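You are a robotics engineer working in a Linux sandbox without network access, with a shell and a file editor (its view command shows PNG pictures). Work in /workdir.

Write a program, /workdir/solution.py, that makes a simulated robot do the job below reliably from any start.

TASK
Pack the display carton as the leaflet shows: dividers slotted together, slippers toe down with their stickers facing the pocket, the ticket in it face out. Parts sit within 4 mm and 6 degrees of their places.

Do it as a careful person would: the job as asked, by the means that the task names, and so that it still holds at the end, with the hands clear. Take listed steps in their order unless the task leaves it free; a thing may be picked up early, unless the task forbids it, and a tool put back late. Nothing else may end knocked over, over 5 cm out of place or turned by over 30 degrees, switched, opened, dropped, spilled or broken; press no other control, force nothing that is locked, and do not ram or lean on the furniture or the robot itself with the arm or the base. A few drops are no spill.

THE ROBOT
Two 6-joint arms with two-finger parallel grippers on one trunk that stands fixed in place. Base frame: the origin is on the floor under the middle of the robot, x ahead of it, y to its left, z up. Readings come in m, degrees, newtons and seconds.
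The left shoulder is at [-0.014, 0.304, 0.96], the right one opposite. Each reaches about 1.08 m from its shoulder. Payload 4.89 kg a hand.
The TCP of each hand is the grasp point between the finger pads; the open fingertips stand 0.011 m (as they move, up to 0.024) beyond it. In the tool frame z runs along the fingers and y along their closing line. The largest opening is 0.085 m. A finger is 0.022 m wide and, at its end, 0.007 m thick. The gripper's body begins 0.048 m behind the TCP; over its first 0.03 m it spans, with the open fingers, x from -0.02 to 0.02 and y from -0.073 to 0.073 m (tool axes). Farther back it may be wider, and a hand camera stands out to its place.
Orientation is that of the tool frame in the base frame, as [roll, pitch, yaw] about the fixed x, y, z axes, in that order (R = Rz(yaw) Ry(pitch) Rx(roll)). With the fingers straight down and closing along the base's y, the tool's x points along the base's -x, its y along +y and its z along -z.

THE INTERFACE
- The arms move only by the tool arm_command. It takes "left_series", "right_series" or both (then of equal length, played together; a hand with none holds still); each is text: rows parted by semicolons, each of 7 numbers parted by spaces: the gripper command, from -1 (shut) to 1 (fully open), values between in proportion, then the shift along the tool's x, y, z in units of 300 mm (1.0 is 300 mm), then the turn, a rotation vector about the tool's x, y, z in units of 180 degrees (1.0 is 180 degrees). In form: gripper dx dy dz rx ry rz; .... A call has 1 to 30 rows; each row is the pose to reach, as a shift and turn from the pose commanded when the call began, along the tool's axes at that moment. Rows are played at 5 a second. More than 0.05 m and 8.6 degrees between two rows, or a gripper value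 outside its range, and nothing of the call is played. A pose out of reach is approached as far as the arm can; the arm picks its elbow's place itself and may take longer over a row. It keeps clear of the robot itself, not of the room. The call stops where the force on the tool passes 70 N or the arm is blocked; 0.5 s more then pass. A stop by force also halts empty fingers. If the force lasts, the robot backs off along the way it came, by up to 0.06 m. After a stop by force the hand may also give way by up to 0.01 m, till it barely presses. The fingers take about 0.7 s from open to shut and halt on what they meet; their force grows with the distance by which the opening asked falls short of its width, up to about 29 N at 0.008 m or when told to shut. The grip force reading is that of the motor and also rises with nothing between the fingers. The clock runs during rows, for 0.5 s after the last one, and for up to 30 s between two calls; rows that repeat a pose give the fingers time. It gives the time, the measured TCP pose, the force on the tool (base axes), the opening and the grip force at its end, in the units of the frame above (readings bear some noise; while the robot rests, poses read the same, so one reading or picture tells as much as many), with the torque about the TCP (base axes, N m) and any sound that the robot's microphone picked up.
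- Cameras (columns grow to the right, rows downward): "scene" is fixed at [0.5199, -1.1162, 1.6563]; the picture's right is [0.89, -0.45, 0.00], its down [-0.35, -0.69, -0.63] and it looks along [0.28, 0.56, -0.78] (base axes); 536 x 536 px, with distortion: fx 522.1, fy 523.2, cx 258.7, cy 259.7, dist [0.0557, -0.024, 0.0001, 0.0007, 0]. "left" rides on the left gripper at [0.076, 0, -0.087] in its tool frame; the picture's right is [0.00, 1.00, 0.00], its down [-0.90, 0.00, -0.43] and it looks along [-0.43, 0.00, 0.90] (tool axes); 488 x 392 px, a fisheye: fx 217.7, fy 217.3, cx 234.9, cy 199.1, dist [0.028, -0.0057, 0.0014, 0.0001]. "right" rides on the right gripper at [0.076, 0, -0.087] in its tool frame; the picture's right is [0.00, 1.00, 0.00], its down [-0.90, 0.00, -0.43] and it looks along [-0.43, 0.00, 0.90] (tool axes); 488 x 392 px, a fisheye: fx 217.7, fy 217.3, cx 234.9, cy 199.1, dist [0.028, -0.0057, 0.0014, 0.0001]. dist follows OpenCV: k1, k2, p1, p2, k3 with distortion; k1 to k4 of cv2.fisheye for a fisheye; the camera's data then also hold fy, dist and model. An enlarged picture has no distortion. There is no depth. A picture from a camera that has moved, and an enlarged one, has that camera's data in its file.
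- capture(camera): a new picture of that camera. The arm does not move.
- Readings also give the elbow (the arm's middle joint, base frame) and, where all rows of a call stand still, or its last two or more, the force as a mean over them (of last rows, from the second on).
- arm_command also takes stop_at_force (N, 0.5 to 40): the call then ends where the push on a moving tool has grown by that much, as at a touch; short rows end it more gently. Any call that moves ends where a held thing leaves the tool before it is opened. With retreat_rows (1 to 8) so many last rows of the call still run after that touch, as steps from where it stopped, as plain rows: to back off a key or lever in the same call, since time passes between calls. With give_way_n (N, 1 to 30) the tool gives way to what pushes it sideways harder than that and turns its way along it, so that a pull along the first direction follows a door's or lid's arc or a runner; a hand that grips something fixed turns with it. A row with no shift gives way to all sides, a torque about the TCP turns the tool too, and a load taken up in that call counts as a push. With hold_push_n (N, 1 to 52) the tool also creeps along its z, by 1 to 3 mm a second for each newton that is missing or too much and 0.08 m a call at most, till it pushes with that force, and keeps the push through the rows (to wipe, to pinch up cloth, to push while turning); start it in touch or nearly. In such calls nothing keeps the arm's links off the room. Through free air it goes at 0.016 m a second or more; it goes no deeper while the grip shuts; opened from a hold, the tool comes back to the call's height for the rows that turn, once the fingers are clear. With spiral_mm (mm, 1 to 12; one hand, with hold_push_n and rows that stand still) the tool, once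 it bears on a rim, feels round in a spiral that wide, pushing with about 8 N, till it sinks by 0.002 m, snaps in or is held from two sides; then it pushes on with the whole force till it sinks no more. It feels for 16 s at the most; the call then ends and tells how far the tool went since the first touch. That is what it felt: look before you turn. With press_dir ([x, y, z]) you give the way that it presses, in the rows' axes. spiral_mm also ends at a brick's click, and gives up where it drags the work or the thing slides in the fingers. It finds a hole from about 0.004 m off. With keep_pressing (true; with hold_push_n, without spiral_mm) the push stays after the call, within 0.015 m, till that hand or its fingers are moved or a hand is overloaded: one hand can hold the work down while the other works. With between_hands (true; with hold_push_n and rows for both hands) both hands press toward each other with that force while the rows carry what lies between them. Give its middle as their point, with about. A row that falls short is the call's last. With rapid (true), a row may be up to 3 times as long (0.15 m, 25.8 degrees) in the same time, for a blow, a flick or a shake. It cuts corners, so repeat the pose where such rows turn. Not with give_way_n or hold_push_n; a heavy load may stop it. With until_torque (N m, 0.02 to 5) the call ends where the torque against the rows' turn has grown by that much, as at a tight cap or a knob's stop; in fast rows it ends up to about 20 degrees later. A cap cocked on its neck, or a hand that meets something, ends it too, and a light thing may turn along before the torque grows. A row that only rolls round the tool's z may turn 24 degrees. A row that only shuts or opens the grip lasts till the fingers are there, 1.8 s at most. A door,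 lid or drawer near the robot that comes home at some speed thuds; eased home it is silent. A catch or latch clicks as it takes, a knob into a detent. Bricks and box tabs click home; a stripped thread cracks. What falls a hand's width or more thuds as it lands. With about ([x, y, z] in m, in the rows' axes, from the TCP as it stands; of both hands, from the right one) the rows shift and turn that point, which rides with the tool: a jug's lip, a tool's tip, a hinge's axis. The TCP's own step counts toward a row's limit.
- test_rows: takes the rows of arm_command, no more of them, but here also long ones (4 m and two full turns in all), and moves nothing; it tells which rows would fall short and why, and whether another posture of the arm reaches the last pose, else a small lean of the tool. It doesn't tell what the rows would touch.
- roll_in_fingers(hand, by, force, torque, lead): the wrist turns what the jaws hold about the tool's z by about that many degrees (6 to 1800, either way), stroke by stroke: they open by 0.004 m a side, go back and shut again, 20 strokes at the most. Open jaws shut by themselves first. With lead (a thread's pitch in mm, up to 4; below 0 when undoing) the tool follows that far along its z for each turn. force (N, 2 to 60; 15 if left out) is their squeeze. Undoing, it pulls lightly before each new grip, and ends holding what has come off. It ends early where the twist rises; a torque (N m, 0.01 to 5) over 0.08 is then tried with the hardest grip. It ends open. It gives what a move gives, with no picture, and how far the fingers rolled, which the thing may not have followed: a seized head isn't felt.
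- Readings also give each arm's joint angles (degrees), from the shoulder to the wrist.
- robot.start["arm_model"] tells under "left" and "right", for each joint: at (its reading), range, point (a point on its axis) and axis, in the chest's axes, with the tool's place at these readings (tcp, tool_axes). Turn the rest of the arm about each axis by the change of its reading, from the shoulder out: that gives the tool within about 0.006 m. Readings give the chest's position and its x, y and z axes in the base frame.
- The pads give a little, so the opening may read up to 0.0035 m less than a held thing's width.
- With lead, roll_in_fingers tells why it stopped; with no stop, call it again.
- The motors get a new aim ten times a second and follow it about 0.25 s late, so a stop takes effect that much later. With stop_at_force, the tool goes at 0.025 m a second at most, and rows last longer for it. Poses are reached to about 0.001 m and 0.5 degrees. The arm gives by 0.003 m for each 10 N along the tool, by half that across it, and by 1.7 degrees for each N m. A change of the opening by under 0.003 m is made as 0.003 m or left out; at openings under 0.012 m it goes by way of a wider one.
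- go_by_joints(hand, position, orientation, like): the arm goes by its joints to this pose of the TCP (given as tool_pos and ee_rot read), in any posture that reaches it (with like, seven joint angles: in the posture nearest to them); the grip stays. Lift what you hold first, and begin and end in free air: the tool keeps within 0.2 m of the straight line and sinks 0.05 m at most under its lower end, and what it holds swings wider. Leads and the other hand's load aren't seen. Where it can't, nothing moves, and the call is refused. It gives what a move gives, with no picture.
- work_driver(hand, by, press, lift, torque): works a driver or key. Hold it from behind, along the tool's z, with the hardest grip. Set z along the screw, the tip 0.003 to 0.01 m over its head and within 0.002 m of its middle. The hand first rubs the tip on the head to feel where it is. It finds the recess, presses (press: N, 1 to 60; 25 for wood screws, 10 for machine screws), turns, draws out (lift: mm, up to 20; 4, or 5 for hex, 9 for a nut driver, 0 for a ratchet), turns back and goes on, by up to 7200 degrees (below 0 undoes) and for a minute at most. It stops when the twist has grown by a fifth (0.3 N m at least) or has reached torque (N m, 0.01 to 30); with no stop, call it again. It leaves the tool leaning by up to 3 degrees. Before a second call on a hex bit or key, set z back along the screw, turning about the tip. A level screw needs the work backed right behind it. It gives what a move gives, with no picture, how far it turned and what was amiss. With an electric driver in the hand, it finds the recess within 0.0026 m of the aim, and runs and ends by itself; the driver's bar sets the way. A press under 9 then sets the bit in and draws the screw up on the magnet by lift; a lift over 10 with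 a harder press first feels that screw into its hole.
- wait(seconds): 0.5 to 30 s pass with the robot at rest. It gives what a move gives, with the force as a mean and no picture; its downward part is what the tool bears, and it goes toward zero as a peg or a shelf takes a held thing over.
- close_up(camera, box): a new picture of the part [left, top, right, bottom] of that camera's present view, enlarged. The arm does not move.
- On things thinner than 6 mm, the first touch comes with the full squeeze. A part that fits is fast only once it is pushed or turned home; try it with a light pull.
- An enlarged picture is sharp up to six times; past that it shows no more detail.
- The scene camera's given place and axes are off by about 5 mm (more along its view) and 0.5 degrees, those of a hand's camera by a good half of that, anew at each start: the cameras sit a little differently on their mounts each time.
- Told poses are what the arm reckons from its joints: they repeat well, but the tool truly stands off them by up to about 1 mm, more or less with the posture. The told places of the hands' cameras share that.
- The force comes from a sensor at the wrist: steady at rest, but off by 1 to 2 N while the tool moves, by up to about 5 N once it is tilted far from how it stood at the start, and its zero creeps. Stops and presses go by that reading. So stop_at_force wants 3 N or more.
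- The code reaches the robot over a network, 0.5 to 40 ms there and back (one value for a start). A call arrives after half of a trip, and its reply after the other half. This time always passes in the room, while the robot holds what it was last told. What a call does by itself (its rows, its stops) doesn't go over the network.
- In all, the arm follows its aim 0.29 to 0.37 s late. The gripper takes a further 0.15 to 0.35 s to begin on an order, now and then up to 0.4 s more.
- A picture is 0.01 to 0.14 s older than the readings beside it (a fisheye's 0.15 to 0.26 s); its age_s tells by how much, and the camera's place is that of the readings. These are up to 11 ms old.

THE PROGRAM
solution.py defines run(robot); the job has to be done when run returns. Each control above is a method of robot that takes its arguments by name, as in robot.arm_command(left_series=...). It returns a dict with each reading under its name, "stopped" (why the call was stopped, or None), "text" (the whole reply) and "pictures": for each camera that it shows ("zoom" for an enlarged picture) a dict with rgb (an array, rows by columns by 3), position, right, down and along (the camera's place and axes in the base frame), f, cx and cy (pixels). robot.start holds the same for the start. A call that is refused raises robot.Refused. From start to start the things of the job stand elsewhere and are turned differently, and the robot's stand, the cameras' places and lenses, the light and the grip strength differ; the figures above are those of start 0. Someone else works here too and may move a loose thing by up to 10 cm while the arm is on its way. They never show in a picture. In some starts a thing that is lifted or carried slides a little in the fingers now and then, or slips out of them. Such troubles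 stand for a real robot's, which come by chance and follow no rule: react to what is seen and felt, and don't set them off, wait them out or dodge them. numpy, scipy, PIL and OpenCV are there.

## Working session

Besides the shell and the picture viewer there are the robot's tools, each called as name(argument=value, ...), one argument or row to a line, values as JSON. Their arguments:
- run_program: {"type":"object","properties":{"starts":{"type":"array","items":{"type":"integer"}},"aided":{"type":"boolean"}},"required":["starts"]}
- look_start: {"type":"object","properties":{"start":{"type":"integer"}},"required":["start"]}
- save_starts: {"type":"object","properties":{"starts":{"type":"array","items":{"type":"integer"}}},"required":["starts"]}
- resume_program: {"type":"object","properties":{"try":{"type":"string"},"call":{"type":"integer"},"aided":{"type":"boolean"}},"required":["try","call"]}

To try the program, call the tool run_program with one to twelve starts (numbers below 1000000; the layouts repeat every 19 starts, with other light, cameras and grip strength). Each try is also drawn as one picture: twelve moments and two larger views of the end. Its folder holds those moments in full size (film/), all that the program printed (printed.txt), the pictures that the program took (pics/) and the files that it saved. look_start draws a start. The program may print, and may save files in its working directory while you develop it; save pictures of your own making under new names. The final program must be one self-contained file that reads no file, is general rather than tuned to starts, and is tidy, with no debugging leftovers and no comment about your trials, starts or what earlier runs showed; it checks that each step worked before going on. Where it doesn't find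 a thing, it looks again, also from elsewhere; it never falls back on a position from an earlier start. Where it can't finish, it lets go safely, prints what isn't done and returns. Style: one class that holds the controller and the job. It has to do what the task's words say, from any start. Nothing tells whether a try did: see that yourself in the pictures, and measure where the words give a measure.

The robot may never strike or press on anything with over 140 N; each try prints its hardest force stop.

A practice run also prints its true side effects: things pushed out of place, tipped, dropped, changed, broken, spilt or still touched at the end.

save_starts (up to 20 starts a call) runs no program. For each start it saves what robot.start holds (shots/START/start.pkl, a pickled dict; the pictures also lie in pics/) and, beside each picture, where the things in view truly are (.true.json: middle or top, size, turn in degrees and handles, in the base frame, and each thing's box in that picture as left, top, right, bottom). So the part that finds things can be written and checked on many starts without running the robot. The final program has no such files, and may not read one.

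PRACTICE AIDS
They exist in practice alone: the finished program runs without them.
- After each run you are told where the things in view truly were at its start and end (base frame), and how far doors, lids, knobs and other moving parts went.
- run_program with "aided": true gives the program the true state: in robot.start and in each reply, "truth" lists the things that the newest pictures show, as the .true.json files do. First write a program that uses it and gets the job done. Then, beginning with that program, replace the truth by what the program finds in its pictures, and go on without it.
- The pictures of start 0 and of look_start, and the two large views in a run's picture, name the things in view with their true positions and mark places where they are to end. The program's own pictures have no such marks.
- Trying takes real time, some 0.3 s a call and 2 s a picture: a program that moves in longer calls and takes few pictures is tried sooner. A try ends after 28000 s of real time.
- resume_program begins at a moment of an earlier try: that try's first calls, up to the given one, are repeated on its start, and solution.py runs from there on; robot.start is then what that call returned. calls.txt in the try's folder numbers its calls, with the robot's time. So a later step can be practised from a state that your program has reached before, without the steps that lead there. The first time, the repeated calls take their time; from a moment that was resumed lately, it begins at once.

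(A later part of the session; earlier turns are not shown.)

```bash
cd /workdir && cat src/p3_vision.py
```

```text
# ---------------------------------------------------------------- pictures

HAND_CAMERA = frame((0.076, 0, -0.0865), [(0, 1, 0), (-0.9026, 0, -0.4305), (-0.4305, 0, 0.9026)])
BENCH_COLOUR = np.array([0.38, 0.45, 0.51])
# Hue, half the span of hue, least saturation.
COLOURS = {"card": (29, 14, 0.28), "orange": (26, 10, 0.68), "yellow": (57, 13, 0.2), "pink": (346, 21, 0.14),
           "blue": (206, 14, 0.33), "green": (106, 30, 0.2), "bench": (207, 35, 0.11), "red": (358, 14, 0.3)}


def told_pose(shot):
    return frame(shot["position"], [shot["right"], shot["down"], shot["along"]])


def box_around(lens, seen):
    """The box of a camera's whole view whose enlargement is the square round points (camera frame)."""
    flat = np.clip(seen[:, :2] / np.maximum(seen[:, 2:], 0.02), -1.25, 1.25)
    middle, half = (flat.min(0) + flat.max(0)) / 2, max(np.ptp(flat, axis=0).max() / 2, 0.085)
    square = corners(middle - half, middle + half)
    if lens.get("model") == "fisheye":
        radius = np.linalg.norm(square, axis=1, keepdims=True) + 1e-9
        square *= np.arctan(radius) * (1 + lens["dist"][0] * np.arctan(radius) ** 2) / radius
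    pixels = np.clip(square * lens["f"] + (lens["cx"], lens["cy"]), 0, lens["rgb"].shape[1::-1])
    return [int(v) for v in np.sort(pixels, axis=0)[1:3].ravel()]


def viewpoint(target, axes, distance):
    """The tool pose with these axes from which the hand camera sees a target clear of the fingers."""
    return pose(target, axes) @ pose(-apply(HAND_CAMERA, distance * unit((0, -0.28, 1))))


def white_balance(rgb):
    """The gains that give the bench, which fills much of this picture, its proper colour."""
    cool = rgb[..., 2] / (rgb[..., 0] + 0.05)
    gains = BENCH_COLOUR / np.median(rgb[cool >= np.percentile(cool, 75)], axis=0)
    return (gains / gains.mean()).astype(np.float32)


def unclipped(picture, hue):
    """The picture with its overexposed channels raised a little, as they would be on a thing of this hue."""
    typical = cv2.cvtColor(np.float32([[(hue, 0.35, 1)]]), cv2.COLOR_HSV2RGB)
    rgb = picture["rgb"]
    wanted = np.max(rgb / np.maximum(typical, 0.87), axis=2, keepdims=True) * typical
    return rgb + picture["overexposed"] * np.maximum(wanted - rgb, 0)


def project(picture, points):
    seen = apply(inverse(picture["pose"]), points)
    return seen[..., :2] / np.maximum(seen[..., 2:], 1e-3) * picture["f"] + picture["centre"]


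def sample(image, pixels):
    grid = np.clip(np.asarray(pixels, np.float32), -9, 9999)
    if grid.ndim == 2:
        return sample(image, grid[None])[0] if len(grid) else image[0, :0]
    return cv2.remap(image, grid, None, cv2.INTER_LINEAR, borderMode=cv2.BORDER_REPLICATE)


def colour_map(picture, colour):
    """For each pixel, how well (0 to 1) it fits a named colour; "light", "busy" and "vivid" are open scales."""
    if colour not in picture["maps"]:
        rgb = unclipped(picture, COLOURS[colour][0]) if colour in COLOURS else picture["rgb"]
        smooth = cv2.GaussianBlur(rgb, (0, 0), 0.7)
        hue, saturation, value = cv2.split(cv2.cvtColor(smooth, cv2.COLOR_RGB2HSV))
        if colour == "light":
            result = 2.5 * np.log(smooth.mean(2) + 0.03)
        elif colour == "busy":
            result = np.hypot(*np.gradient(cv2.GaussianBlur(colour_map(picture, "light"), (0, 0), 0.8)))
        elif colour == "vivid":
            result = 1.5 * np.log(np.maximum(smooth[..., 0] - smooth[..., 1], 0) + 0.05)
        elif colour == "white":
            result = ramp(saturation - picture["overexposed"].max(2) / 10, 0.26, 0.18)
            result *= ramp(value / np.percentile(value, 98), 0.72, 0.85)
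        elif colour == "pale":
            result = (saturation < 0.37) & (smooth[..., 0] > 0.92 * value) & (value > np.percentile(value, 98) / 2)
        else:
            middle, span, least = COLOURS[colour]
            result = (ramp(np.abs((hue - middle + 180) % 360 - 180), span + 3, span - 3)
                      * ramp(saturation, least - 0.05, least + 0.05) * ramp(value, 0.1, 0.18))
        picture["maps"][colour] = result.astype(np.float32)
    return picture["maps"][colour]


def in_view(picture, pixels):
    return np.all((pixels > 3) & (pixels < np.array(picture["rgb"].shape[1::-1]) - 4), axis=-1)


def shown(picture, points, screens=()):
    """Which points are in the picture, and not behind a hand or one of the boxes."""
    clear = in_view(picture, project(picture, points))
    for T, low, high in [*picture["hands"], *screens]:
        eye = (picture["pose"][:3, 3] - T[:3, 3]) @ T[:3, :3]
        way = (points - T[:3, 3]) @ T[:3, :3] - eye + 1e-12
        a, b = (low - eye) / way, (high - eye) / way
        enter, leave = np.minimum(a, b).max(-1), np.maximum(a, b).min(-1)
        clear &= (enter > leave) | (enter < 0) | ((1 - enter) * np.linalg.norm(way, axis=-1) < 0.003)
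    return clear


def colour_share(picture, colour, points):
    """How well the points that the picture shows fit a colour, on average."""
    seen = shown(picture, points)
    return np.sum(seen * sample(colour_map(picture, colour), project(picture, points))) / max(seen.sum(), 1)


def best_colour(pictures, colours, points):
    """How well each point fits one of the colours, in the picture where it does so best."""
    return np.max([in_view(p, project(p, points)) * sample(colour_map(p, colour), project(p, points))
                   for p in pictures for colour in colours], axis=0)


def depth_inside(hull, pixels):
    """How far the pixels lie inside a convex polygon; below 0 is outside."""
    along = unit(np.roll(hull, -1, 0) - hull)
    outward = np.c_[along[:, 1], -along[:, 0]]
    return np.min(np.sum(outward * hull, 1) - pixels @ outward.T, axis=1)


def silhouette(solids, T, picture, count):
    """Points (thing's frame) and outward picture normals on the outline of convex solids."""
    flats = [project(picture, apply(T, solid)) for solid in solids]
    orders = [cv2.convexHull(flat.astype(np.float32), returnPoints=False).ravel() for flat in flats]
    hulls = [flat[order] for flat, order in zip(flats, orders)]
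    rings = [solid[order] for solid, order in zip(solids, orders)]
    marks = [np.r_[0, np.cumsum(np.linalg.norm(np.roll(ring, -1, 0) - ring, axis=1))] for ring in rings]
    spacing = max(ends[-1] for ends in marks) / count
    points, normals = [], []
    for ring, hull, ends in zip(rings, hulls, marks):
        where = np.interp(np.arange(spacing / 2, ends[-1], spacing), ends, np.arange(len(ends)))
        side, share = where.astype(int), (where % 1)[:, None]
        spots = ring[side] + share * (np.roll(ring, -1, 0) - ring)[side]
        outward = unit((np.roll(hull, -1, 0) - hull)[side, ::-1] * (1, -1))
        beside = project(picture, apply(T, spots)) + outward
        free = np.all([depth_inside(other, beside) < 0 for other in hulls], axis=0)
        points.append(spots[free])
        normals.append(outward[free])
    return np.vstack(points), np.vstack(normals)


def face_edges(rims, T, picture):
    """Points (thing's frame) and outward picture normals on the rims of the faces in view."""
    points, along, outward, facing = rims.transpose(1, 0, 2)
    pixels = project(picture, apply(T, points))
    normals = unit(project(picture, apply(T, points + 1e-4 * along)) - pixels)[:, ::-1] * (1, -1)
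    normals *= np.sign(np.sum(normals * (project(picture, apply(T, points + 1e-4 * outward)) - pixels), 1))[:, None]
    faced = np.sum(unit(apply(inverse(T), picture["pose"][:3, 3]) - points) * facing, 1) > 0.15
    return points[faced], normals[faced]


def edge_candidates(part, T, picture, reach, screens):
    """Looks across each visible edge of a model's part, up to reach (m), for edges in the picture.

    Gives the edge's points and normals, and a table with a row for each point: the size of a pixel,
    the noise (pixels), the places of five edges along the normal, and their strengths."""
    if "rims" in part:
        points, normals = face_edges(part["rims"], T, picture)
    else:
        points, normals = silhouette(part["solids"], T, picture, 130 / len(part["solids"]) ** 0.5)
    visible = shown(picture, apply(T, points), screens)
    points, normals = points[visible], normals[visible]
    if not len(points):
        return points, normals, np.zeros((0, 12))
    pixels = project(picture, apply(T, points))
    grain = apply(inverse(picture["pose"]) @ T, points)[:, 2] / picture["f"]
    limit = np.clip(reach / grain, 3, 70)[:, None]
    steps = np.arange(-int(limit.max()) - 4, int(limit.max()) + 5)
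    lines = pixels[:, None] + steps[None, :, None] * normals[:, None]
    colours = sum(sample(picture["rgb"], lines + normals[:, None, ::-1] * (k, -k)) for k in (-1.2, 0, 1.2)) / 3
    slope = np.linalg.norm(ndimage.gaussian_filter1d(colours, 0.8, axis=1, order=1), axis=2)
    strength = np.sqrt(ramp(slope, 0.012, 0.1)) * (slope >= ndimage.maximum_filter1d(slope, 3, axis=1))
    strength *= in_view(picture, lines) & (np.abs(steps) <= limit)
    if part["colour"]:
        member = sample(colour_map(picture, part["colour"]), lines)
        strength *= ramp(ndimage.correlate1d(member, [0.3, 0.4, 0.3, 0, -0.3, -0.4, -0.3], axis=1), 0.08, 0.4)
    rows, best = np.arange(len(points))[:, None], np.argsort(-strength[:, 1:-1], axis=1)[:, :5] + 1
    before, at, after = (slope[rows, best + k] for k in (-1, 0, 1))
    offsets = steps[best] + np.clip((after - before) / (2 * np.abs(2 * at - before - after) + 1e-9), -0.5, 0.5)
    return points, normals, np.c_[grain, np.hypot(0.5, part["tolerance"] / grain),
                                  offsets + np.sum(pixels * normals, 1)[:, None], strength[rows, best]]


def vote(slopes, offsets, strengths, widths):
    """A random search for the change x that brings most edges (x @ slopes) onto edges found."""
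    chance, best = np.random.default_rng(0), np.zeros((1, len(slopes)))
    for scatter, width in zip((1.0, 0.5, 0.25, 0.12, 0.06), widths):
        tries = np.vstack([best, chance.choice(best, 400) + scatter * chance.normal(size=(400, len(slopes)))])
        moves = (tries @ slopes / width).astype(np.float32)
        hits = np.max([strength / (1 + (moves - offset) ** 2) for offset, strength
                       in zip(np.float32(offsets.T / width), np.float32(strengths.T))], axis=0)
        best = tries[np.argsort(0.4 * np.sum(tries ** 2, 1) - hits.sum(1))[:15]]
    return best[0]


def fit(model, T, pictures, spread, reach, screens=(), about=(0, 0, 0),
        camera="scene", play=(0.0007, 0.0007, 0, 0, 0, 0)):
    """Refines a thing's pose, and the place of one camera, on the edges in the pictures.

    spread and play tell how far (m, degrees; own axes) thing and camera may be off; a seventh spread
    lets the thing's width vary by that share. The thing turns about the given point of its own.
    Gives the pose, the share of the visible edges that were found where they belong, and the
    camera's correction."""
    scales = np.diag(np.r_[play, spread, 0])
    scales = scales[scales.any(1)]

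    def unpack(x):
        values = x @ scales
        correction = nudge(values[:6])
        thing = T @ pose(about) @ nudge(values[6:12]) @ inverse(pose(about)) @ np.diag([1 + values[12], 1, 1, 1])
        views = [{**p, "pose": p["pose"] @ correction} if p["camera"] == camera else p for p in pictures]
        return thing, list(itertools.product(views, model)), correction

    def places(x, edges):
        thing, views, _ = unpack(x)
        return np.concatenate([np.sum(normals * project(picture, apply(thing, points)), 1)
                               for (picture, _), (points, normals, _) in zip(views, edges)])

    x = np.zeros(len(scales))
    for stage, radius in enumerate((reach, min(reach, 0.004), 0.002)):
        thing, views, _ = unpack(x)
        edges = [edge_candidates(part, thing, p, radius + part["tolerance"], screens) for p, part in views]
        table = np.vstack([found for _, _, found in edges])
        if len(table) < 8:
            return T, 0.0, np.eye(4)
        (grain, noise), strengths, at = table[:, :2].T, table[:, 7:], places(x, edges)
        offsets = table[:, 2:7] - at[:, None]
        slopes = np.array([places(x + 1e-3 * step, edges) - at for step in np.eye(len(x))]) / 1e-3
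        change = np.zeros(len(x))
        if stage == 0:
            change = vote(slopes, offsets, strengths, np.geomspace(np.maximum(0.2 * reach / grain, noise), noise, 5))
        for softness in (3, 2, 2, 2):
            misses = (offsets - (change @ slopes)[:, None]) / noise[:, None]
            weights = ramp(strengths, 0.1, 0.5) / (1 + (misses / softness) ** 2) ** 2
            miss, pull = misses[np.arange(len(misses)), weights.argmax(1)], 0.3 * weights.max(1) * slopes / noise
            change += np.linalg.solve(pull @ (slopes / noise).T + np.eye(len(x)), pull @ miss - x - change)
        x += change
    agreed = np.any((strengths > 0.2) & (np.abs(misses) < 2.2), axis=1)
    thing, _, correction = unpack(x)
    return frame(thing[:3, 3], thing[:3, :3].T), agreed.sum() / max(len(agreed), 20), correction


def best_first(fits):
    return sorted(fits, key=lambda result: -result[1])


def first_good(fits, good=0.8):
    """The first fit that leaves no doubt, or else the best one."""
    doubtful = []
    for result in fits:
        if result[1] > good:
            return result
        doubtful.append(result)
    return best_first(doubtful)[0]


def search(part, rest, pictures, low, high, yaws=range(0, 360, 12), step=0.005):
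    """Poses, likeliest first, in which a thing's colour fills its outline and ends there.

    It lies in its resting pose, turned about the vertical, between low and high (x, y)."""
    middle = apply(rest, np.vstack(part["solids"]).mean(0))
    spots = np.dstack(np.meshgrid(np.arange(low[0], high[0], step), np.arange(low[1], high[1], step), middle[2]))
    pixels = [project(picture, spots) for picture in pictures]
    coloured = [in_view(p, at) * sample(cv2.blur(colour_map(p, part["colour"]), (21, 21)), at)
                for p, at in zip(pictures, pixels)]
    spots = spots[np.max(coloured, axis=0) > 0.5]
    tiles, found = (spots[:, :2] // 0.12) @ (100, 1), []
    for tile, yaw in itertools.product(np.unique(tiles), yaws):
        group, turned = spots[tiles == tile], pose(R=turn("z", yaw)) @ rest
        T = pose((group.mean(0) - apply(turned, np.vstack(part["solids"]).mean(0))) * (1, 1, 0)) @ turned
        shifts, contrast, count = group - group.mean(0), 0, 0
        for picture in pictures:
            if in_view(picture, project(picture, group)).any():
                points, normals = silhouette(part["solids"], T, picture, 50 / len(part["solids"]) ** 0.5)
                at = project(picture, apply(T, points) + shifts[:, None])
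                across = normals * 1.2 * step * picture["f"] / apply(inverse(picture["pose"]), group[0])[2]
                inner, outer = (sample(colour_map(picture, part["colour"]), at + k * across) for k in (-1, 1))
                contrast += np.sum((inner - outer) * in_view(picture, at), 1)
                count += in_view(picture, at).sum(1)
        scores = contrast / (count + 10)
        found.append((scores.max(), pose(shifts[scores.argmax()]) @ T))
    kept = []
    for score, T in sorted(found, key=lambda item: -item[0]):
        rivals = [other for other in kept if near(T, other, 0.05, 181)]
        if score > 0.25 and len(rivals) < 4 and not any(near(T, other, 0.012, 13) for other in rivals):
            kept.append(T)
    return kept[:14]


def coloured_body(pictures, colour, low, high, step, known):
    """The largest clump of points that have a colour in all pictures that show them past the known boxes."""
    grid = np.stack(np.meshgrid(*(np.arange(a, b, step) for a, b in zip(low, high)), indexing="ij"), -1)
    points = grid.reshape(len(grid), -1, 3)
    seen = np.array([shown(picture, points, known) for picture in pictures])
    fits = np.array([sample(colour_map(picture, colour), project(picture, points)) > 0.5 for picture in pictures])
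    solid = np.all(fits | ~seen, axis=0) & (seen.sum(0) >= len(pictures) // 2)
    clumps, count = ndimage.label(ndimage.binary_opening(solid.reshape(grid.shape[:3]), np.ones((2, 2, 2))))
    return grid[clumps == np.bincount(clumps.ravel())[1:].argmax() + 1] if count else None


def poses_along(points):
    """Poses in the middle of a clump of points, with y either way along it and rolled all round."""
    axes = np.linalg.eigh(np.cov(points.T))[1]
    lying = pose(points.mean(0), np.c_[axes[:, 1], axes[:, 2], np.cross(axes[:, 1], axes[:, 2])])
    return [lying @ pose(R=turn("yz", (roll, flip))) for flip in (0, 180) for roll in range(0, 360, 30)]


def colours_at(pictures, points, screens=()):
    """The colours of the points in all the pictures that show them."""
    return np.vstack([sample(p["rgb"], project(p, points))[shown(p, points, screens)] for p in pictures])


def read_sticker(T, pictures, screens=()):
    """Which foot a slipper is for, by its red or dark blue sticker; None where neither is seen."""
    red, green, blue = colours_at(pictures, apply(T, sticker_ring(0.8)), screens).T
    if np.sum(red > 1.75 * np.maximum(green, blue)) > 0.3 * len(red):
        return "left"
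    return "right" if np.sum(blue > 1.33 * np.maximum(red, green)) > 0.3 * len(red) else None


def blank_card(picture, kind, busy=0.08):
    """Where a picture has the colour of such a card, and no lines."""
    coloured = colour_map(picture, "pale" if kind == "ticket" else "card") - colour_map(picture, "orange")
    return np.float32((coloured > 0.5) & (ndimage.maximum_filter(colour_map(picture, "busy"), 3) < busy))


def card_guesses(kind, picture):
    """Poses in which a card's face would be one of the large blank patches of a picture."""
    face, found = np.array(level_rectangle(*CARDS[kind][::2], 0)), []
    for busy in (0.035, 0.08, np.inf):
        blank = ndimage.binary_fill_holes(blank_card(picture, kind, busy))
        patches, _ = ndimage.label(ndimage.binary_opening(blank, iterations=3))
        for patch in np.flatnonzero(np.bincount(patches.ravel()) > 600)[1:]:
            hull = cv2.convexHull(np.argwhere(ndimage.binary_dilation(patches == patch, iterations=2).T))
            quad = (cv2.approxPolyN(hull, 4).reshape(4, 2) - picture["centre"]) / picture["f"]
            for first in (0, 1):
                _, turns, shifts, errors = cv2.solvePnPGeneric(face, np.roll(quad, first, 0), np.eye(3), None,
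                                                               flags=cv2.SOLVEPNP_IPPE)
                found += [picture["pose"] @ pose(shift.ravel(), from_vector(vector) @ turn("x", 90))
                          for vector, shift, error in zip(turns, shifts, errors) if error * shift[2] < 0.008]
    return [T for T in found if -0.03 < T[2, 3] - BENCH < 0.18]


def on_card(points, kind, T, picture, screens, border):
    """Those points (own frame) of a card at T that a picture shows so many pixels inside a face."""
    side = np.sign(apply(inverse(T), picture["pose"][:3, 3])[1])
    face = project(picture, apply(T, corners(CARDS[kind] * (-1, side, -1), CARDS[kind] * (1, side, 1))))
    inside = depth_inside(cv2.convexHull(np.float32(face))[:, 0], project(picture, apply(T, points)))
    return points[(points[:, 1] * side > 0) & shown(picture, apply(T, points), screens) & (inside > border)]


def face_shown(kind, T, pictures, screens):
    """How far (0 to 1) the pictures show blank card where one at T would be. Print and shadows are allowed for."""
    seen = [apply(T, on_card(card_points(kind)[0], kind, T, picture, screens, 6)) for picture in pictures]
    blank = np.concatenate([sample(blank_card(p, kind), project(p, points)) for p, points in zip(pictures, seen)])
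    return min(blank.sum() / max(len(blank) * (0.35 if kind == "ticket" or abs(T[2, 1]) < 0.3 else 0.65), 20), 1)


def right_way_round(kind, T, pictures, screens, expected):
    """Of the four poses in which a card has the same outline, the one that its slots or its print speak for."""
    def evidence(T, picture):
        marks = on_card(card_points(kind)[1], kind, T, picture, screens, 3)
        if kind == "ticket":
            return np.sum(sample(colour_map(picture, "red"), project(picture, apply(T, marks))) - 0.06)
        on, left, right = (np.log(sample(picture["rgb"], project(picture, apply(T, marks + (x, 0, 0)))) + 0.03)
                           for x in (0, -0.006, 0.006))
        line = np.linalg.norm(2 * on - left - right, axis=1) - np.linalg.norm(left - right, axis=1)
        return np.sum(np.clip(line, 0, 0.7) - 0.1)

    return max((T @ np.diag([x, x * z, z, 1]) for z in (1, -1) for x in (1, -1)),
               key=lambda way: 3 * near(way, expected, 0.03, 25) + sum(evidence(way, picture) for picture in pictures))
```

```bash
cd /workdir && sed -n 1,420p src/p5_control.py
```

```text
# ---------------------------------------------------------------- controller and job

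ON_BENCH = pose((0, 0, BENCH))
WORK_AREA = np.array([(0.55, -1.0), (1.2, 0.16)])
WIDE, FOR_HEEL, FOR_CARTON, FOR_CARD, SHUT = 0.085, 0.058, 0.032, 0.022, 0.0
CARD_HELD, HEEL_HELD, SLIPPER_HELD = (0.001, 0.006), (0.018, 0.048), (0.004, 0.066)
LEVEL_SPREAD, FREE_SPREAD = (0.007, 0.007, 0.0005, 0, 0, 4), (0.006, 0.008, 0.006, 8, 12, 6)
CARD_SPREAD = (0.006, 0.005, 0.004, 6, 3, 3)
SET_LEAN, REST_LEAN, FLOOR_GAP = 5.5, {"left": 1.9, "right": 2.3}, 0.0022
SLANTS = (45, 52, 38, 60, 31, 70)
EASY_REACH = 0.882
WELL_PLACED, PLACED = (0.0029, 5.0), (0.0035, 5.6)
TRIES = 7
Setback = RuntimeError  # a step did not work; the job looks again and retries


class Packer:
    """Packs the carton with the right hand, guided by its camera and the scene camera."""

    def __init__(self, robot):
        self.robot, self.reading = robot, dict(robot.start)
        self.setbacks = (Setback, robot.Refused, ValueError, cv2.error)
        self.arms = {side: read_arm(robot.start, side) for side in ("left", "right")}
        self.asked = {side: WIDE for side in self.arms}
        self.lenses = robot.start["pictures"]
        self.mounts = {camera: np.eye(4) for camera in self.lenses}
        self.gains = {}
        self.overview = []
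        self.bench = (np.eye(4), np.array([WORK_AREA[0, 0], -1.2, 0]), np.array([1.5, 1.5, BENCH]))
        self.scene = self.carton = self.rack = self.leaflet = None
        self.loose = {}     # part: pose in the room
        self.packed = {}    # part: pose in the carton
        self.held = {}      # part: pose in the right hand
        self.troubles = {}  # part: its last setback
        self.tries = dict.fromkeys(PLACES, 0)
        self.bad_grasps = []

    # ------------------------------------------------------------ moving

    def tool(self, side="right"):
        return pose(self.reading[side + "_tool_pos"], turn("xyz", self.reading[side + "_ee_rot"]))

    def opening(self, side="right"):
        return self.reading[side + "_opening"]

    def play(self, poses, side="right", **options):
        """Plays tool poses as rows. Gives the reason for a stop, or None."""
        origin = self.tool(side)
        for first in range(0, len(poses), 30):
            steps = [inverse(origin) @ goal for goal in poses[first:first + 30]]
            rows = [np.r_[2 * self.asked[side] / WIDE - 1, step[:3, 3] / 0.3, to_vector(step[:3, :3]) / np.pi]
                    for step in steps]
            series = "; ".join(" ".join(f"{number:.6f}" for number in row) for row in rows)
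            self.reading.update(self.robot.arm_command(**{side + "_series": series}, **options))
            if self.reading["stopped"]:
                return self.reading["stopped"]
            origin = origin @ steps[-1]
        return None

    def line(self, *goals, side="right", pace=0.03, **options):
        """Moves straight from goal to goal. Gives the reason for a stop, or None."""
        poses = [self.tool(side)]
        for goal in goals:
            count = int(np.max(apart(poses[-1], goal) / (pace, 6))) + 1
            poses += [blend(poses[-1], goal, share / count) for share in [*range(1, count), count - 0.25, count]]
        return self.play(poses[1:] + poses[-1:], side, **options)

    def lower(self, *goals):
        """Feels its way down from goal to goal, going on after a touch or two. Tells whether it arrived."""
        for _ in range(3):
            ahead = [goal for goal in goals[:-1] if goal[2, 3] < self.tool()[2, 3]]
            self.line(*ahead, goals[-1], stop_at_force=4)
            if near(self.tool(), goals[-1], 0.0035, 3):
                return True
        return False

    def grip(self, opening, side="right"):
        self.asked[side] = min(opening, WIDE)
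        if self.play([self.tool(side)], side):
            self.play([self.tool(side)] * 4, side)

    def obstacles(self, *without):
        """All that is known to stand in the way, as boxes, less the named things."""
        things = {"bench": [self.bench], "unseen": [(ON_BENCH, (0.6, WORK_AREA[1, 1] + 0.1, 0), (1.5, 1.5, 0.15))]}
        if self.leaflet is not None:
            things["leaflet"] = [(self.leaflet @ pose(R=turn("x", -LEAFLET_LEAN)), (-LEAFLET_HALF_WIDTH, -0.003, 0),
                                  (LEAFLET_HALF_WIDTH, 0.1, LEAFLET_LENGTH))]
        if self.rack is not None:
            things["rack"] = rack_boxes(self.rack)
        if self.carton is not None:
            things["carton"] = carton_boxes(self.carton)
            things.update({part: body_boxes(part, self.carton @ T) for part, T in self.packed.items()})
        things.update({part: body_boxes(part, T) for part, T in self.loose.items()})
        return [box for name, boxes in things.items() if name not in without for box in boxes]

    def screens(self, *without):
        """The boxes that may hide the named things. What lies deep in the carton counts as hidden."""
        boxes = self.obstacles("bench", "leaflet", *without)
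        boxes += [box for part, T in self.held.items() for box in body_boxes(part, self.tool() @ T)]
        if "carton" not in without:
            boxes.append((self.carton, CARTON * (-1, -1, 0), CARTON - (0, 0, 0.007)))
        return boxes

    def room_for(self, tools, opening, boxes, spare=1.0):
        """The least gap that hand and arm keep to the boxes at these poses; -1 if one is out of reach."""
        balls = []
        for tool in tools:
            joints = joints_for(self.arms["right"], tool, spare)
            if joints is None:
                return -1
            balls += [moved_balls(tool, hand_balls(opening)), link_balls(forward(self.arms["right"], joints)[1])]
        return clearance(np.vstack(balls), boxes)

    def travel(self, goal, side="right"):
        """Goes to a pose by the joints, lifting the arm as little as keeps it clear."""
        arm, boxes = self.arms[side], self.obstacles()
        start, end = joints_for(arm, self.tool(side), -1), joints_for(arm, goal, 0.3)
        if start is None or end is None:
            raise Setback("a pose is out of reach")
        loads = [moved_balls(T, body_balls(part)) for part, T in self.held.items() if side == "right"]
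        hand = np.vstack([hand_balls(self.opening(side)), hand_balls(self.asked[side]), *loads])
        shoulder = np.eye(6)[1]
        for first, last in sorted(itertools.product((0, 3, 6, 10, 15, 24), repeat=2), key=sum):
            stops = [start, start - first * shoulder, end - last * shoulder, end]
            rows = [forward(arm, start)] + [row for a, b in itertools.pairwise(stops) if np.any(a != b)
                                            for row in joint_rows(arm, a, b)]
            gaps = clearance(np.array([np.vstack([moved_balls(T, hand), link_balls(p)]) for T, p in rows]), boxes)
            way = np.cumsum([0] + [apart(a, b) @ (1, 0.001) for (a, _), (b, _) in itertools.pairwise(rows)])
            needed = np.minimum(gaps[0] + 0.15 * way, gaps[-1] + 0.15 * (way[-1] - way)).clip(max=0.028) - 0.006
            if np.all(gaps >= needed):
                break
        else:
            raise Setback("there is no free way")
        stopped = self.play([T for T, _ in rows[1:]] + [goal], side)
        if stopped or not near(self.tool(side), goal, 0.006, 3):
            raise Setback(f"the arm did not arrive ({stopped})")

    # ------------------------------------------------------------ looking

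    def arm_boxes(self, tool):
        """What the robot hides from a camera with its right hand at this pose."""
        arm = self.arms["right"]
        joints = joints_for(arm, tool, 0)
        links = [] if joints is None else link_balls(forward(arm, joints)[1])
        return (hand_boxes(tool, self.opening()) + hand_boxes(self.tool("left"), self.opening("left"))
                + [(pose(ball[:3]), -ball[3], ball[3]) for ball in links])

    def picture(self, points, camera="right"):
        """An enlarged picture of the part of a camera's view that holds the points."""
        lens = self.lenses[camera]
        eye = told_pose(lens) if camera == "scene" else self.tool(camera) @ HAND_CAMERA
        box = box_around(lens, apply(inverse(eye @ self.mounts[camera]), points))
        shot = self.robot.close_up(camera=camera, box=box)["pictures"]["zoom"]
        rgb = shot["rgb"].astype(np.float32) / 255
        if camera not in self.gains:
            self.gains[camera] = white_balance(rgb)
        return {"camera": camera, "rgb": rgb * self.gains[camera], "overexposed": ramp(rgb, 0.94, 0.98),
                "pose": told_pose(shot) @ self.mounts[camera], "f": shot["f"], "maps": {},
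                "centre": np.array([shot["cx"], shot["cy"]]), "hands": self.arm_boxes(self.tool())}

    def face(self, points, distance, spin, lean):
        """Takes the hand camera to where it sees the points, and tells whether there is such a place."""
        target = points.mean(0)
        outward = heading(target - self.arms["right"]["points"][0])
        for more, farther in itertools.product((0, 10, 20, 30, 40), (0, 0.05, 0.1)):
            tool = viewpoint(target, pointing(spin + outward, lean + more, outward), distance + farther)
            if self.room_for([tool], WIDE, self.obstacles()) > 0.025:
                self.travel(tool)
                return True
        return False

    def view(self, points, distance, spin=0, lean=0):
        if not self.face(points, distance, spin, lean):
            raise Setback("there is no place to look from")
        return self.picture(points)

    def survey(self):
        """Pictures of the whole work area, each time from somewhat different places."""
        shift = 0.04 * np.sin(self.reading["t"]) if self.overview else 0
        self.overview = [self.view(corners((0.58, y - 0.2, BENCH), (1.19, y + 0.2, BENCH)), 0.47, spin, 10)
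                         for y, spin in ((-0.72 + shift, 20), (-0.42 + shift, 0), (-0.12 + shift, -20))]

    def view_all_round(self, points):
        return [self.picture(points) for spin, lean in ((0, 30), (80, 0), (0, -40), (-80, 0))
                if self.face(points, 0.27, spin, lean)]

    def find_bench_edge(self):
        points = np.dstack(np.meshgrid(np.arange(WORK_AREA[0, 0], 0.75, 0.002), np.arange(-0.85, 0, 0.02), BENCH))
        bare = np.mean(best_colour(self.overview, ["bench"], points), axis=0) > 0.4
        self.bench[1][0] = points[0, bare.argmax(), 0] - 0.004

    def best_match(self, name, model, guesses, pictures, least):
        for T, quality, _ in best_first(fit(model, T, pictures, LEVEL_SPREAD, 0.014) for T in guesses):
            if quality > least:
                return raised(T, BENCH - T[2, 3])
        raise Setback(f"the {name} is not found")

    def carton_points(self):
        return apply(self.carton, corners(-CARTON * (1, 1, 0) - (0.015, 0.015, 0), CARTON + 0.015))

    def find_carton(self):
        model = carton_model(rough=True)
        guesses = search(model[0], ON_BENCH, self.overview, *WORK_AREA, range(-178, 0, 8))
        self.carton = self.best_match("carton", model, guesses, self.overview, 0.5)
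        front = self.view(self.carton_points(), 0.25, 0, 28)
        self.carton = self.best_match("carton", model, [self.carton], [front], 0.5)
        lettering = [(side * x, -CARTON[1], z) for side in (-1, 1)
                     for x in np.linspace(0.07, 0.125, 30) for z in np.linspace(0.034, 0.058, 12)]
        if colour_share(front, "orange", apply(self.carton, lettering)) > 0.8:
            self.carton = self.carton @ pose(R=turn("z", 180))
        return front

    def carton_seen(self, pictures):
        """Updates the carton's pose from pictures, and tells whether it is about where it was."""
        dividers = [part for part in DIVIDERS if part in self.packed]
        model = carton_model() + [moved_model(PLACES[part], card_top_model(part[0]))[0] for part in dividers]
        screens = self.screens("carton", *dividers)
        T, quality, _ = fit(model, self.carton, pictures, (0.003, 0.003, 0.0003, 0, 0, 1.5), 0.008, screens)
        if quality > 0.55:
            self.carton = raised(T, (BENCH - T[2, 3]) / 2)
        return quality > 0.55

    def follow_carton(self, pictures):
        if not self.carton_seen(pictures):
            raise Setback("the carton is not where it was")

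    def spot_carton(self):
        """Follows the carton by the scene camera alone, also where it has been moved."""
        picture = self.picture(apply(self.carton, corners((-0.26, -0.18, 0), (0.26, 0.18, 0.1))), "scene")
        model, middle = carton_model(), self.carton[:2, 3]
        guesses = search(model[0], self.carton, [picture], middle - 0.12, middle + 0.12, range(-40, 41, 8))
        fits = (fit(model, T, [picture], LEVEL_SPREAD, 0.014,
                    [box for part in self.packed for box in body_boxes(part, T @ PLACES[part])])
                for T in (self.carton, *guesses))
        T, quality, _ = first_good(fits)
        if quality > 0.5:
            self.carton = T

    def calibrate(self, camera, pictures, spread, reach, play):
        self.carton, quality, correction = fit(carton_model(), self.carton, pictures, spread, reach,
                                               camera=camera, play=play)
        if quality < 0.6:
            raise Setback(f"the {camera} camera's views of the carton do not agree")
        self.mounts[camera] = self.mounts[camera] @ correction
        return correction

    def lost(self, parts=PLACES):
        return [part for part in parts if part not in self.packed and part not in self.loose]

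    def find_cards(self):
        """Finds the rack, and reads which card stands in which of its seats."""
        guesses = search(rack_model()[0], ON_BENCH, self.overview, *WORK_AREA, range(-178, 0, 8))
        guesses = [T for T in guesses if apart(T, self.carton)[0] > 0.12]
        self.rack = self.best_match("rack", rack_model(), guesses, self.overview, 0.5)
        points = apply(self.rack, corners((-0.155, -0.06, 0.04), (0.155, 0.06, 0.09)))
        pictures = [self.view(points, 0.25, -90), self.view(points, 0.24, 0, 18)]
        missing = [part for part in self.lost() if part[0] in CARDS]
        height, spread = CARDS["long"][2], (0.005, 0.002, 0.0005, 0, 0, 1)
        middle = [{"rims": rim(level_rectangle(0.016, 0.0015, height), 0.002), "colour": "light", "tolerance": 0.0002}]
        rows = {y: fit(card_top_model("long"), self.rack @ pose((0, y, RACK[2] + height)), pictures, spread, 0.008)
                for y in RACK_SLOTS}
        unbroken = max(rows, key=lambda y: rows[y][1] + fit(middle, rows[y][0], pictures, (0,) * 6, 0.002)[1])
        for y, (row, _, _) in rows.items():
            for x in (0,) if y == unbroken and DIVIDERS[0] in missing else (RACK_SEAT, -RACK_SEAT):
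                face = apply(row, corners((x - 0.04, 0, height - 0.006), (x + 0.04, 0, height)))
                red, _, blue = colours_at(pictures[1:], face).sum(0)
                kind = "long" if x == 0 else "short" if blue < 0.76 * red else "ticket"
                seat = self.rack @ pose((x, y, RACK[2] + CARDS[kind][2]))
                T, quality, _ = fit(card_top_model(kind), seat, pictures, spread, 0.008)
                part = next((part for part in missing if part[0] == kind), None)
                if part and quality > 0.55:
                    self.loose[part] = T
                    missing.remove(part)

    def match_card(self, part, pictures, guesses, least=0.75, anyhow=True):
        """Looks for a card at the guessed poses, then lying anyhow. Tells whether it is found."""
        self.loose.pop(part, None)
        kind, screens, solid, tried = part[0], self.screens(), self.obstacles("rack") + self.screens("rack"), []

        def fits():
            for guess in itertools.chain(guesses, (T for p in pictures if anyhow for T in card_guesses(kind, p))):
                if not any(near(guess, other, 0.006, 6) for other in tried):
                    tried.append(guess)
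                    T, quality, _ = fit(card_model(kind)[:1], guess, pictures, CARD_SPREAD, 0.016, screens)
                    free = clearance(moved_balls(T, body_balls(part)), solid) > -0.008
                    yield T, free * quality * face_shown(kind, T, pictures, grown(screens, 0.004))

        T, quality = first_good(fits(), 0.85)
        if quality > least:
            self.loose[part] = right_way_round(kind, T, pictures, screens, guesses[0])
        return part in self.loose

    def look_at_card(self, part, T):
        reach = np.linalg.norm(CARDS[part[0]]) + 0.02
        points = T[:3, 3] + corners((-reach, -reach, -0.02), (reach, reach, 0.02))
        return self.match_card(part, self.view_all_round(points), [T])

    def find_cards_again(self):
        """Checks on the loose cards, and looks for the lost ones, which may lie anyhow round the rack."""
        pictures = self.view_all_round(apply(self.rack, corners((-0.22, -0.1, 0), (0.22, 0.16, 0.06))))
        cards = [part for part in PLACES if part[0] in CARDS]
        for part in [part for part in cards if part in self.loose]:
            self.match_card(part, pictures, [self.loose[part]], anyhow=False)
        for part in self.lost(cards):
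            half, _, height = CARDS[part[0]]
            standing = [self.rack @ pose((x * (RAILS[0] - half), y, RACK[2] * (y < RACK[1]) + height))
                        for y in np.linspace(-1, 2.5, 8) * RACK_SLOTS[0] for x in np.linspace(-1, 1, 7)]
            for views in (pictures, self.overview):
                if self.match_card(part, views, standing, 0.55) and self.look_at_card(part, self.loose[part]):
                    break

    def see_again(self, part, pictures):
        """Updates the pose of a loose slipper, or forgets it where the pictures no longer show it there."""
        before = self.loose.pop(part)
        seen, quality, _ = fit(slipper_model(*part), before, pictures, LEVEL_SPREAD, 0.012, self.screens())
        if quality > 0.6:
            self.loose[part] = seen
        return part in self.loose

    def find_slippers(self):
        """Finds the slippers that lie on their soles. Where a sticker is hidden, the shape tells the foot."""
        for part in [part for part in SLIPPERS if part in self.loose]:
            self.see_again(part, self.overview)
        screens, matches = self.screens(), []
        for part in self.lost(SLIPPERS):
            model = slipper_model(*part)
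            for guess in search(model[0], raised(ON_BENCH, SLIPPER[2]), self.overview, *WORK_AREA):
                T, quality, _ = fit(model, guess, self.overview, LEVEL_SPREAD, 0.014, screens)
                foot = read_sticker(T, self.overview, screens)
                if quality > 0.68 and foot in (part[0], None):
                    matches.append((quality + (foot is not None), part, T))
        for _, part, T in sorted(matches, key=lambda match: -match[0]):
            if part not in self.loose and all(apart(T, other)[0] > 0.035 for other in self.loose.values()):
                self.loose[part] = T

    def find_fallen(self, part):
        """Looks from all sides for a slipper that may lie any way up, or on something."""
        known = grown(self.obstacles("bench"), 0.004)
        body = coloured_body(self.overview, part[1], (*WORK_AREA[0], BENCH), (*WORK_AREA[1], BENCH + 0.16), 0.01, known)
        if body is not None:
            points = corners(*[(*(body.mean(0)[:2] + side), BENCH + 0.08 + side * 0.7) for side in (-0.12, 0.12)])
            pictures = self.view_all_round(points)
            body = coloured_body(pictures, part[1], points[0], points[-1], 0.004, known)
        if body is not None:
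            model, screens = slipper_model(*part), self.screens()
            fits = [fit(model, T, pictures, FREE_SPREAD, 0.025, screens) for T in poses_along(body)]
            fits = [fit(model, T, pictures, FREE_SPREAD, 0.01, screens) for T, _, _ in best_first(fits)[:4]]
            T, quality, _ = best_first(fits)[0]
            twins = [self.carton @ place for place in self.packed.values()] + list(self.loose.values())
            if quality > 0.6 and not any(near(T, twin, 0.025, 30) for twin in twins):
                self.loose[part] = T

    def set_up(self):
        """Finds all things, and how the cameras sit on their mounts."""
        self.travel(pose((0.45, 0.5, 1.1), DOWN), "left")
        scene = self.scene = self.picture(corners((*WORK_AREA[0], BENCH), (*WORK_AREA[1], BENCH + 0.15)), "scene")
        guesses = search(leaflet_model()[0], ON_BENCH, [scene], *WORK_AREA, range(-122, -57, 4), 0.01)
        self.leaflet = self.best_match("leaflet", leaflet_model(), guesses, [scene], 0.35)
        self.survey()
        pictures = [self.find_carton()] + [self.view(self.carton_points(), 0.3, spin, 15) for spin in (70, -70)]
        correction = self.calibrate("right", pictures, (0.005, 0.005, 0, 0, 0, 2), 0.008, (0.003,) * 3 + (0.3,) * 3)
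        for picture in self.overview:
            picture["pose"] = picture["pose"] @ correction
        self.find_bench_edge()
        self.find_cards()
        pictures = [self.picture(self.carton_points(), "scene")]
        scene["pose"] = scene["pose"] @ self.calibrate("scene", pictures, (0,) * 6, 0.035, (0.006,) * 3 + (0.5,) * 3)
        self.leaflet = self.best_match("leaflet", leaflet_model(), [self.leaflet], [scene, *self.overview], 0.3)
        self.find_slippers()

    # ------------------------------------------------------------ taking

    def lift(self, part):
        """Lifts the held part out of the rack or the carton, or off the bench."""
        T = self.tool() @ self.held[part]
        clear = BENCH + (0.115 if part[0] in CARDS else 0.184 if self.in_carton(T) else 0)
        height = max(clear - moved_balls(T, body_balls(part))[:, 2].min(), 0.04 * (part in SLIPPERS))
        goal = raised(self.tool(), height)
        if self.line(goal, pace=0.02) and (not self.still_holding() or self.line(goal, pace=0.02)):
            raise Setback("it did not come up")

    def failed_before(self, tool):
        return any(near(tool, bad, 0.005, 5) for bad in self.bad_grasps)

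    def close_on(self, part, T, grasp, widths, slack=0.004):
        """Moves in on a part at T, shuts the fingers, and checks that they hold something of its width."""
        self.bad_grasps.append(T @ grasp)
        if self.line(T @ grasp, stop_at_force=8) and not near(self.tool(), T @ grasp, slack, 3):
            raise Setback("the fingers met something on their way in")
        self.grip(SHUT)
        if not widths[0] < self.opening() < widths[1]:
            raise Setback("the fingers did not get hold of it")
        del self.loose[part], self.bad_grasps[-1]
        self.held[part] = squared_up(inverse(self.tool()) @ T)

    def card_grasp(self, part):
        """A grasp on the top edge of a loose card by which it can be put into its place; or None."""
        kind, T, place = part[0], self.loose[part], self.carton @ PLACES[part]
        along, over = {"long": (0.02, 0), "short": (0.025, 0), "ticket": (0, 0.009)}[kind]
        there = self.obstacles("carton", part, *self.packed)
        here = there if self.askew(part) else self.obstacles(part)
        for slant, spin in itertools.product((0, 10, 20, -10, -20), (0, 180)):
            grasp = pose(R=turn("z", spin)) @ pose((-along, 0, CARDS[kind][2] + over), pointing(0, slant))
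            if all(self.room_for([at @ grasp, backed(at @ grasp, 0.05), raised(at @ grasp, 0.1)], FOR_CARD, boxes)
                   > 0.003 for at, boxes in ((T, here), (place, there))):
                return grasp
        return None

    def take_card(self, part):
        for _ in range(9):
            grasp = self.card_grasp(part)
            if grasp is not None:
                self.asked["right"] = FOR_CARD
                self.travel(backed(self.loose[part] @ grasp, 0.05))
                return self.close_on(part, self.loose[part], grasp, CARD_HELD)
            plan = self.pinch_for(part, self.loose[part], 0.002)
            if not self.look_at_card(part, self.pick_up_card(part, *plan) if plan else self.slide_card(part)):
                raise Setback("it is not where it was left")
        raise Setback("its top edge cannot be gripped")
```

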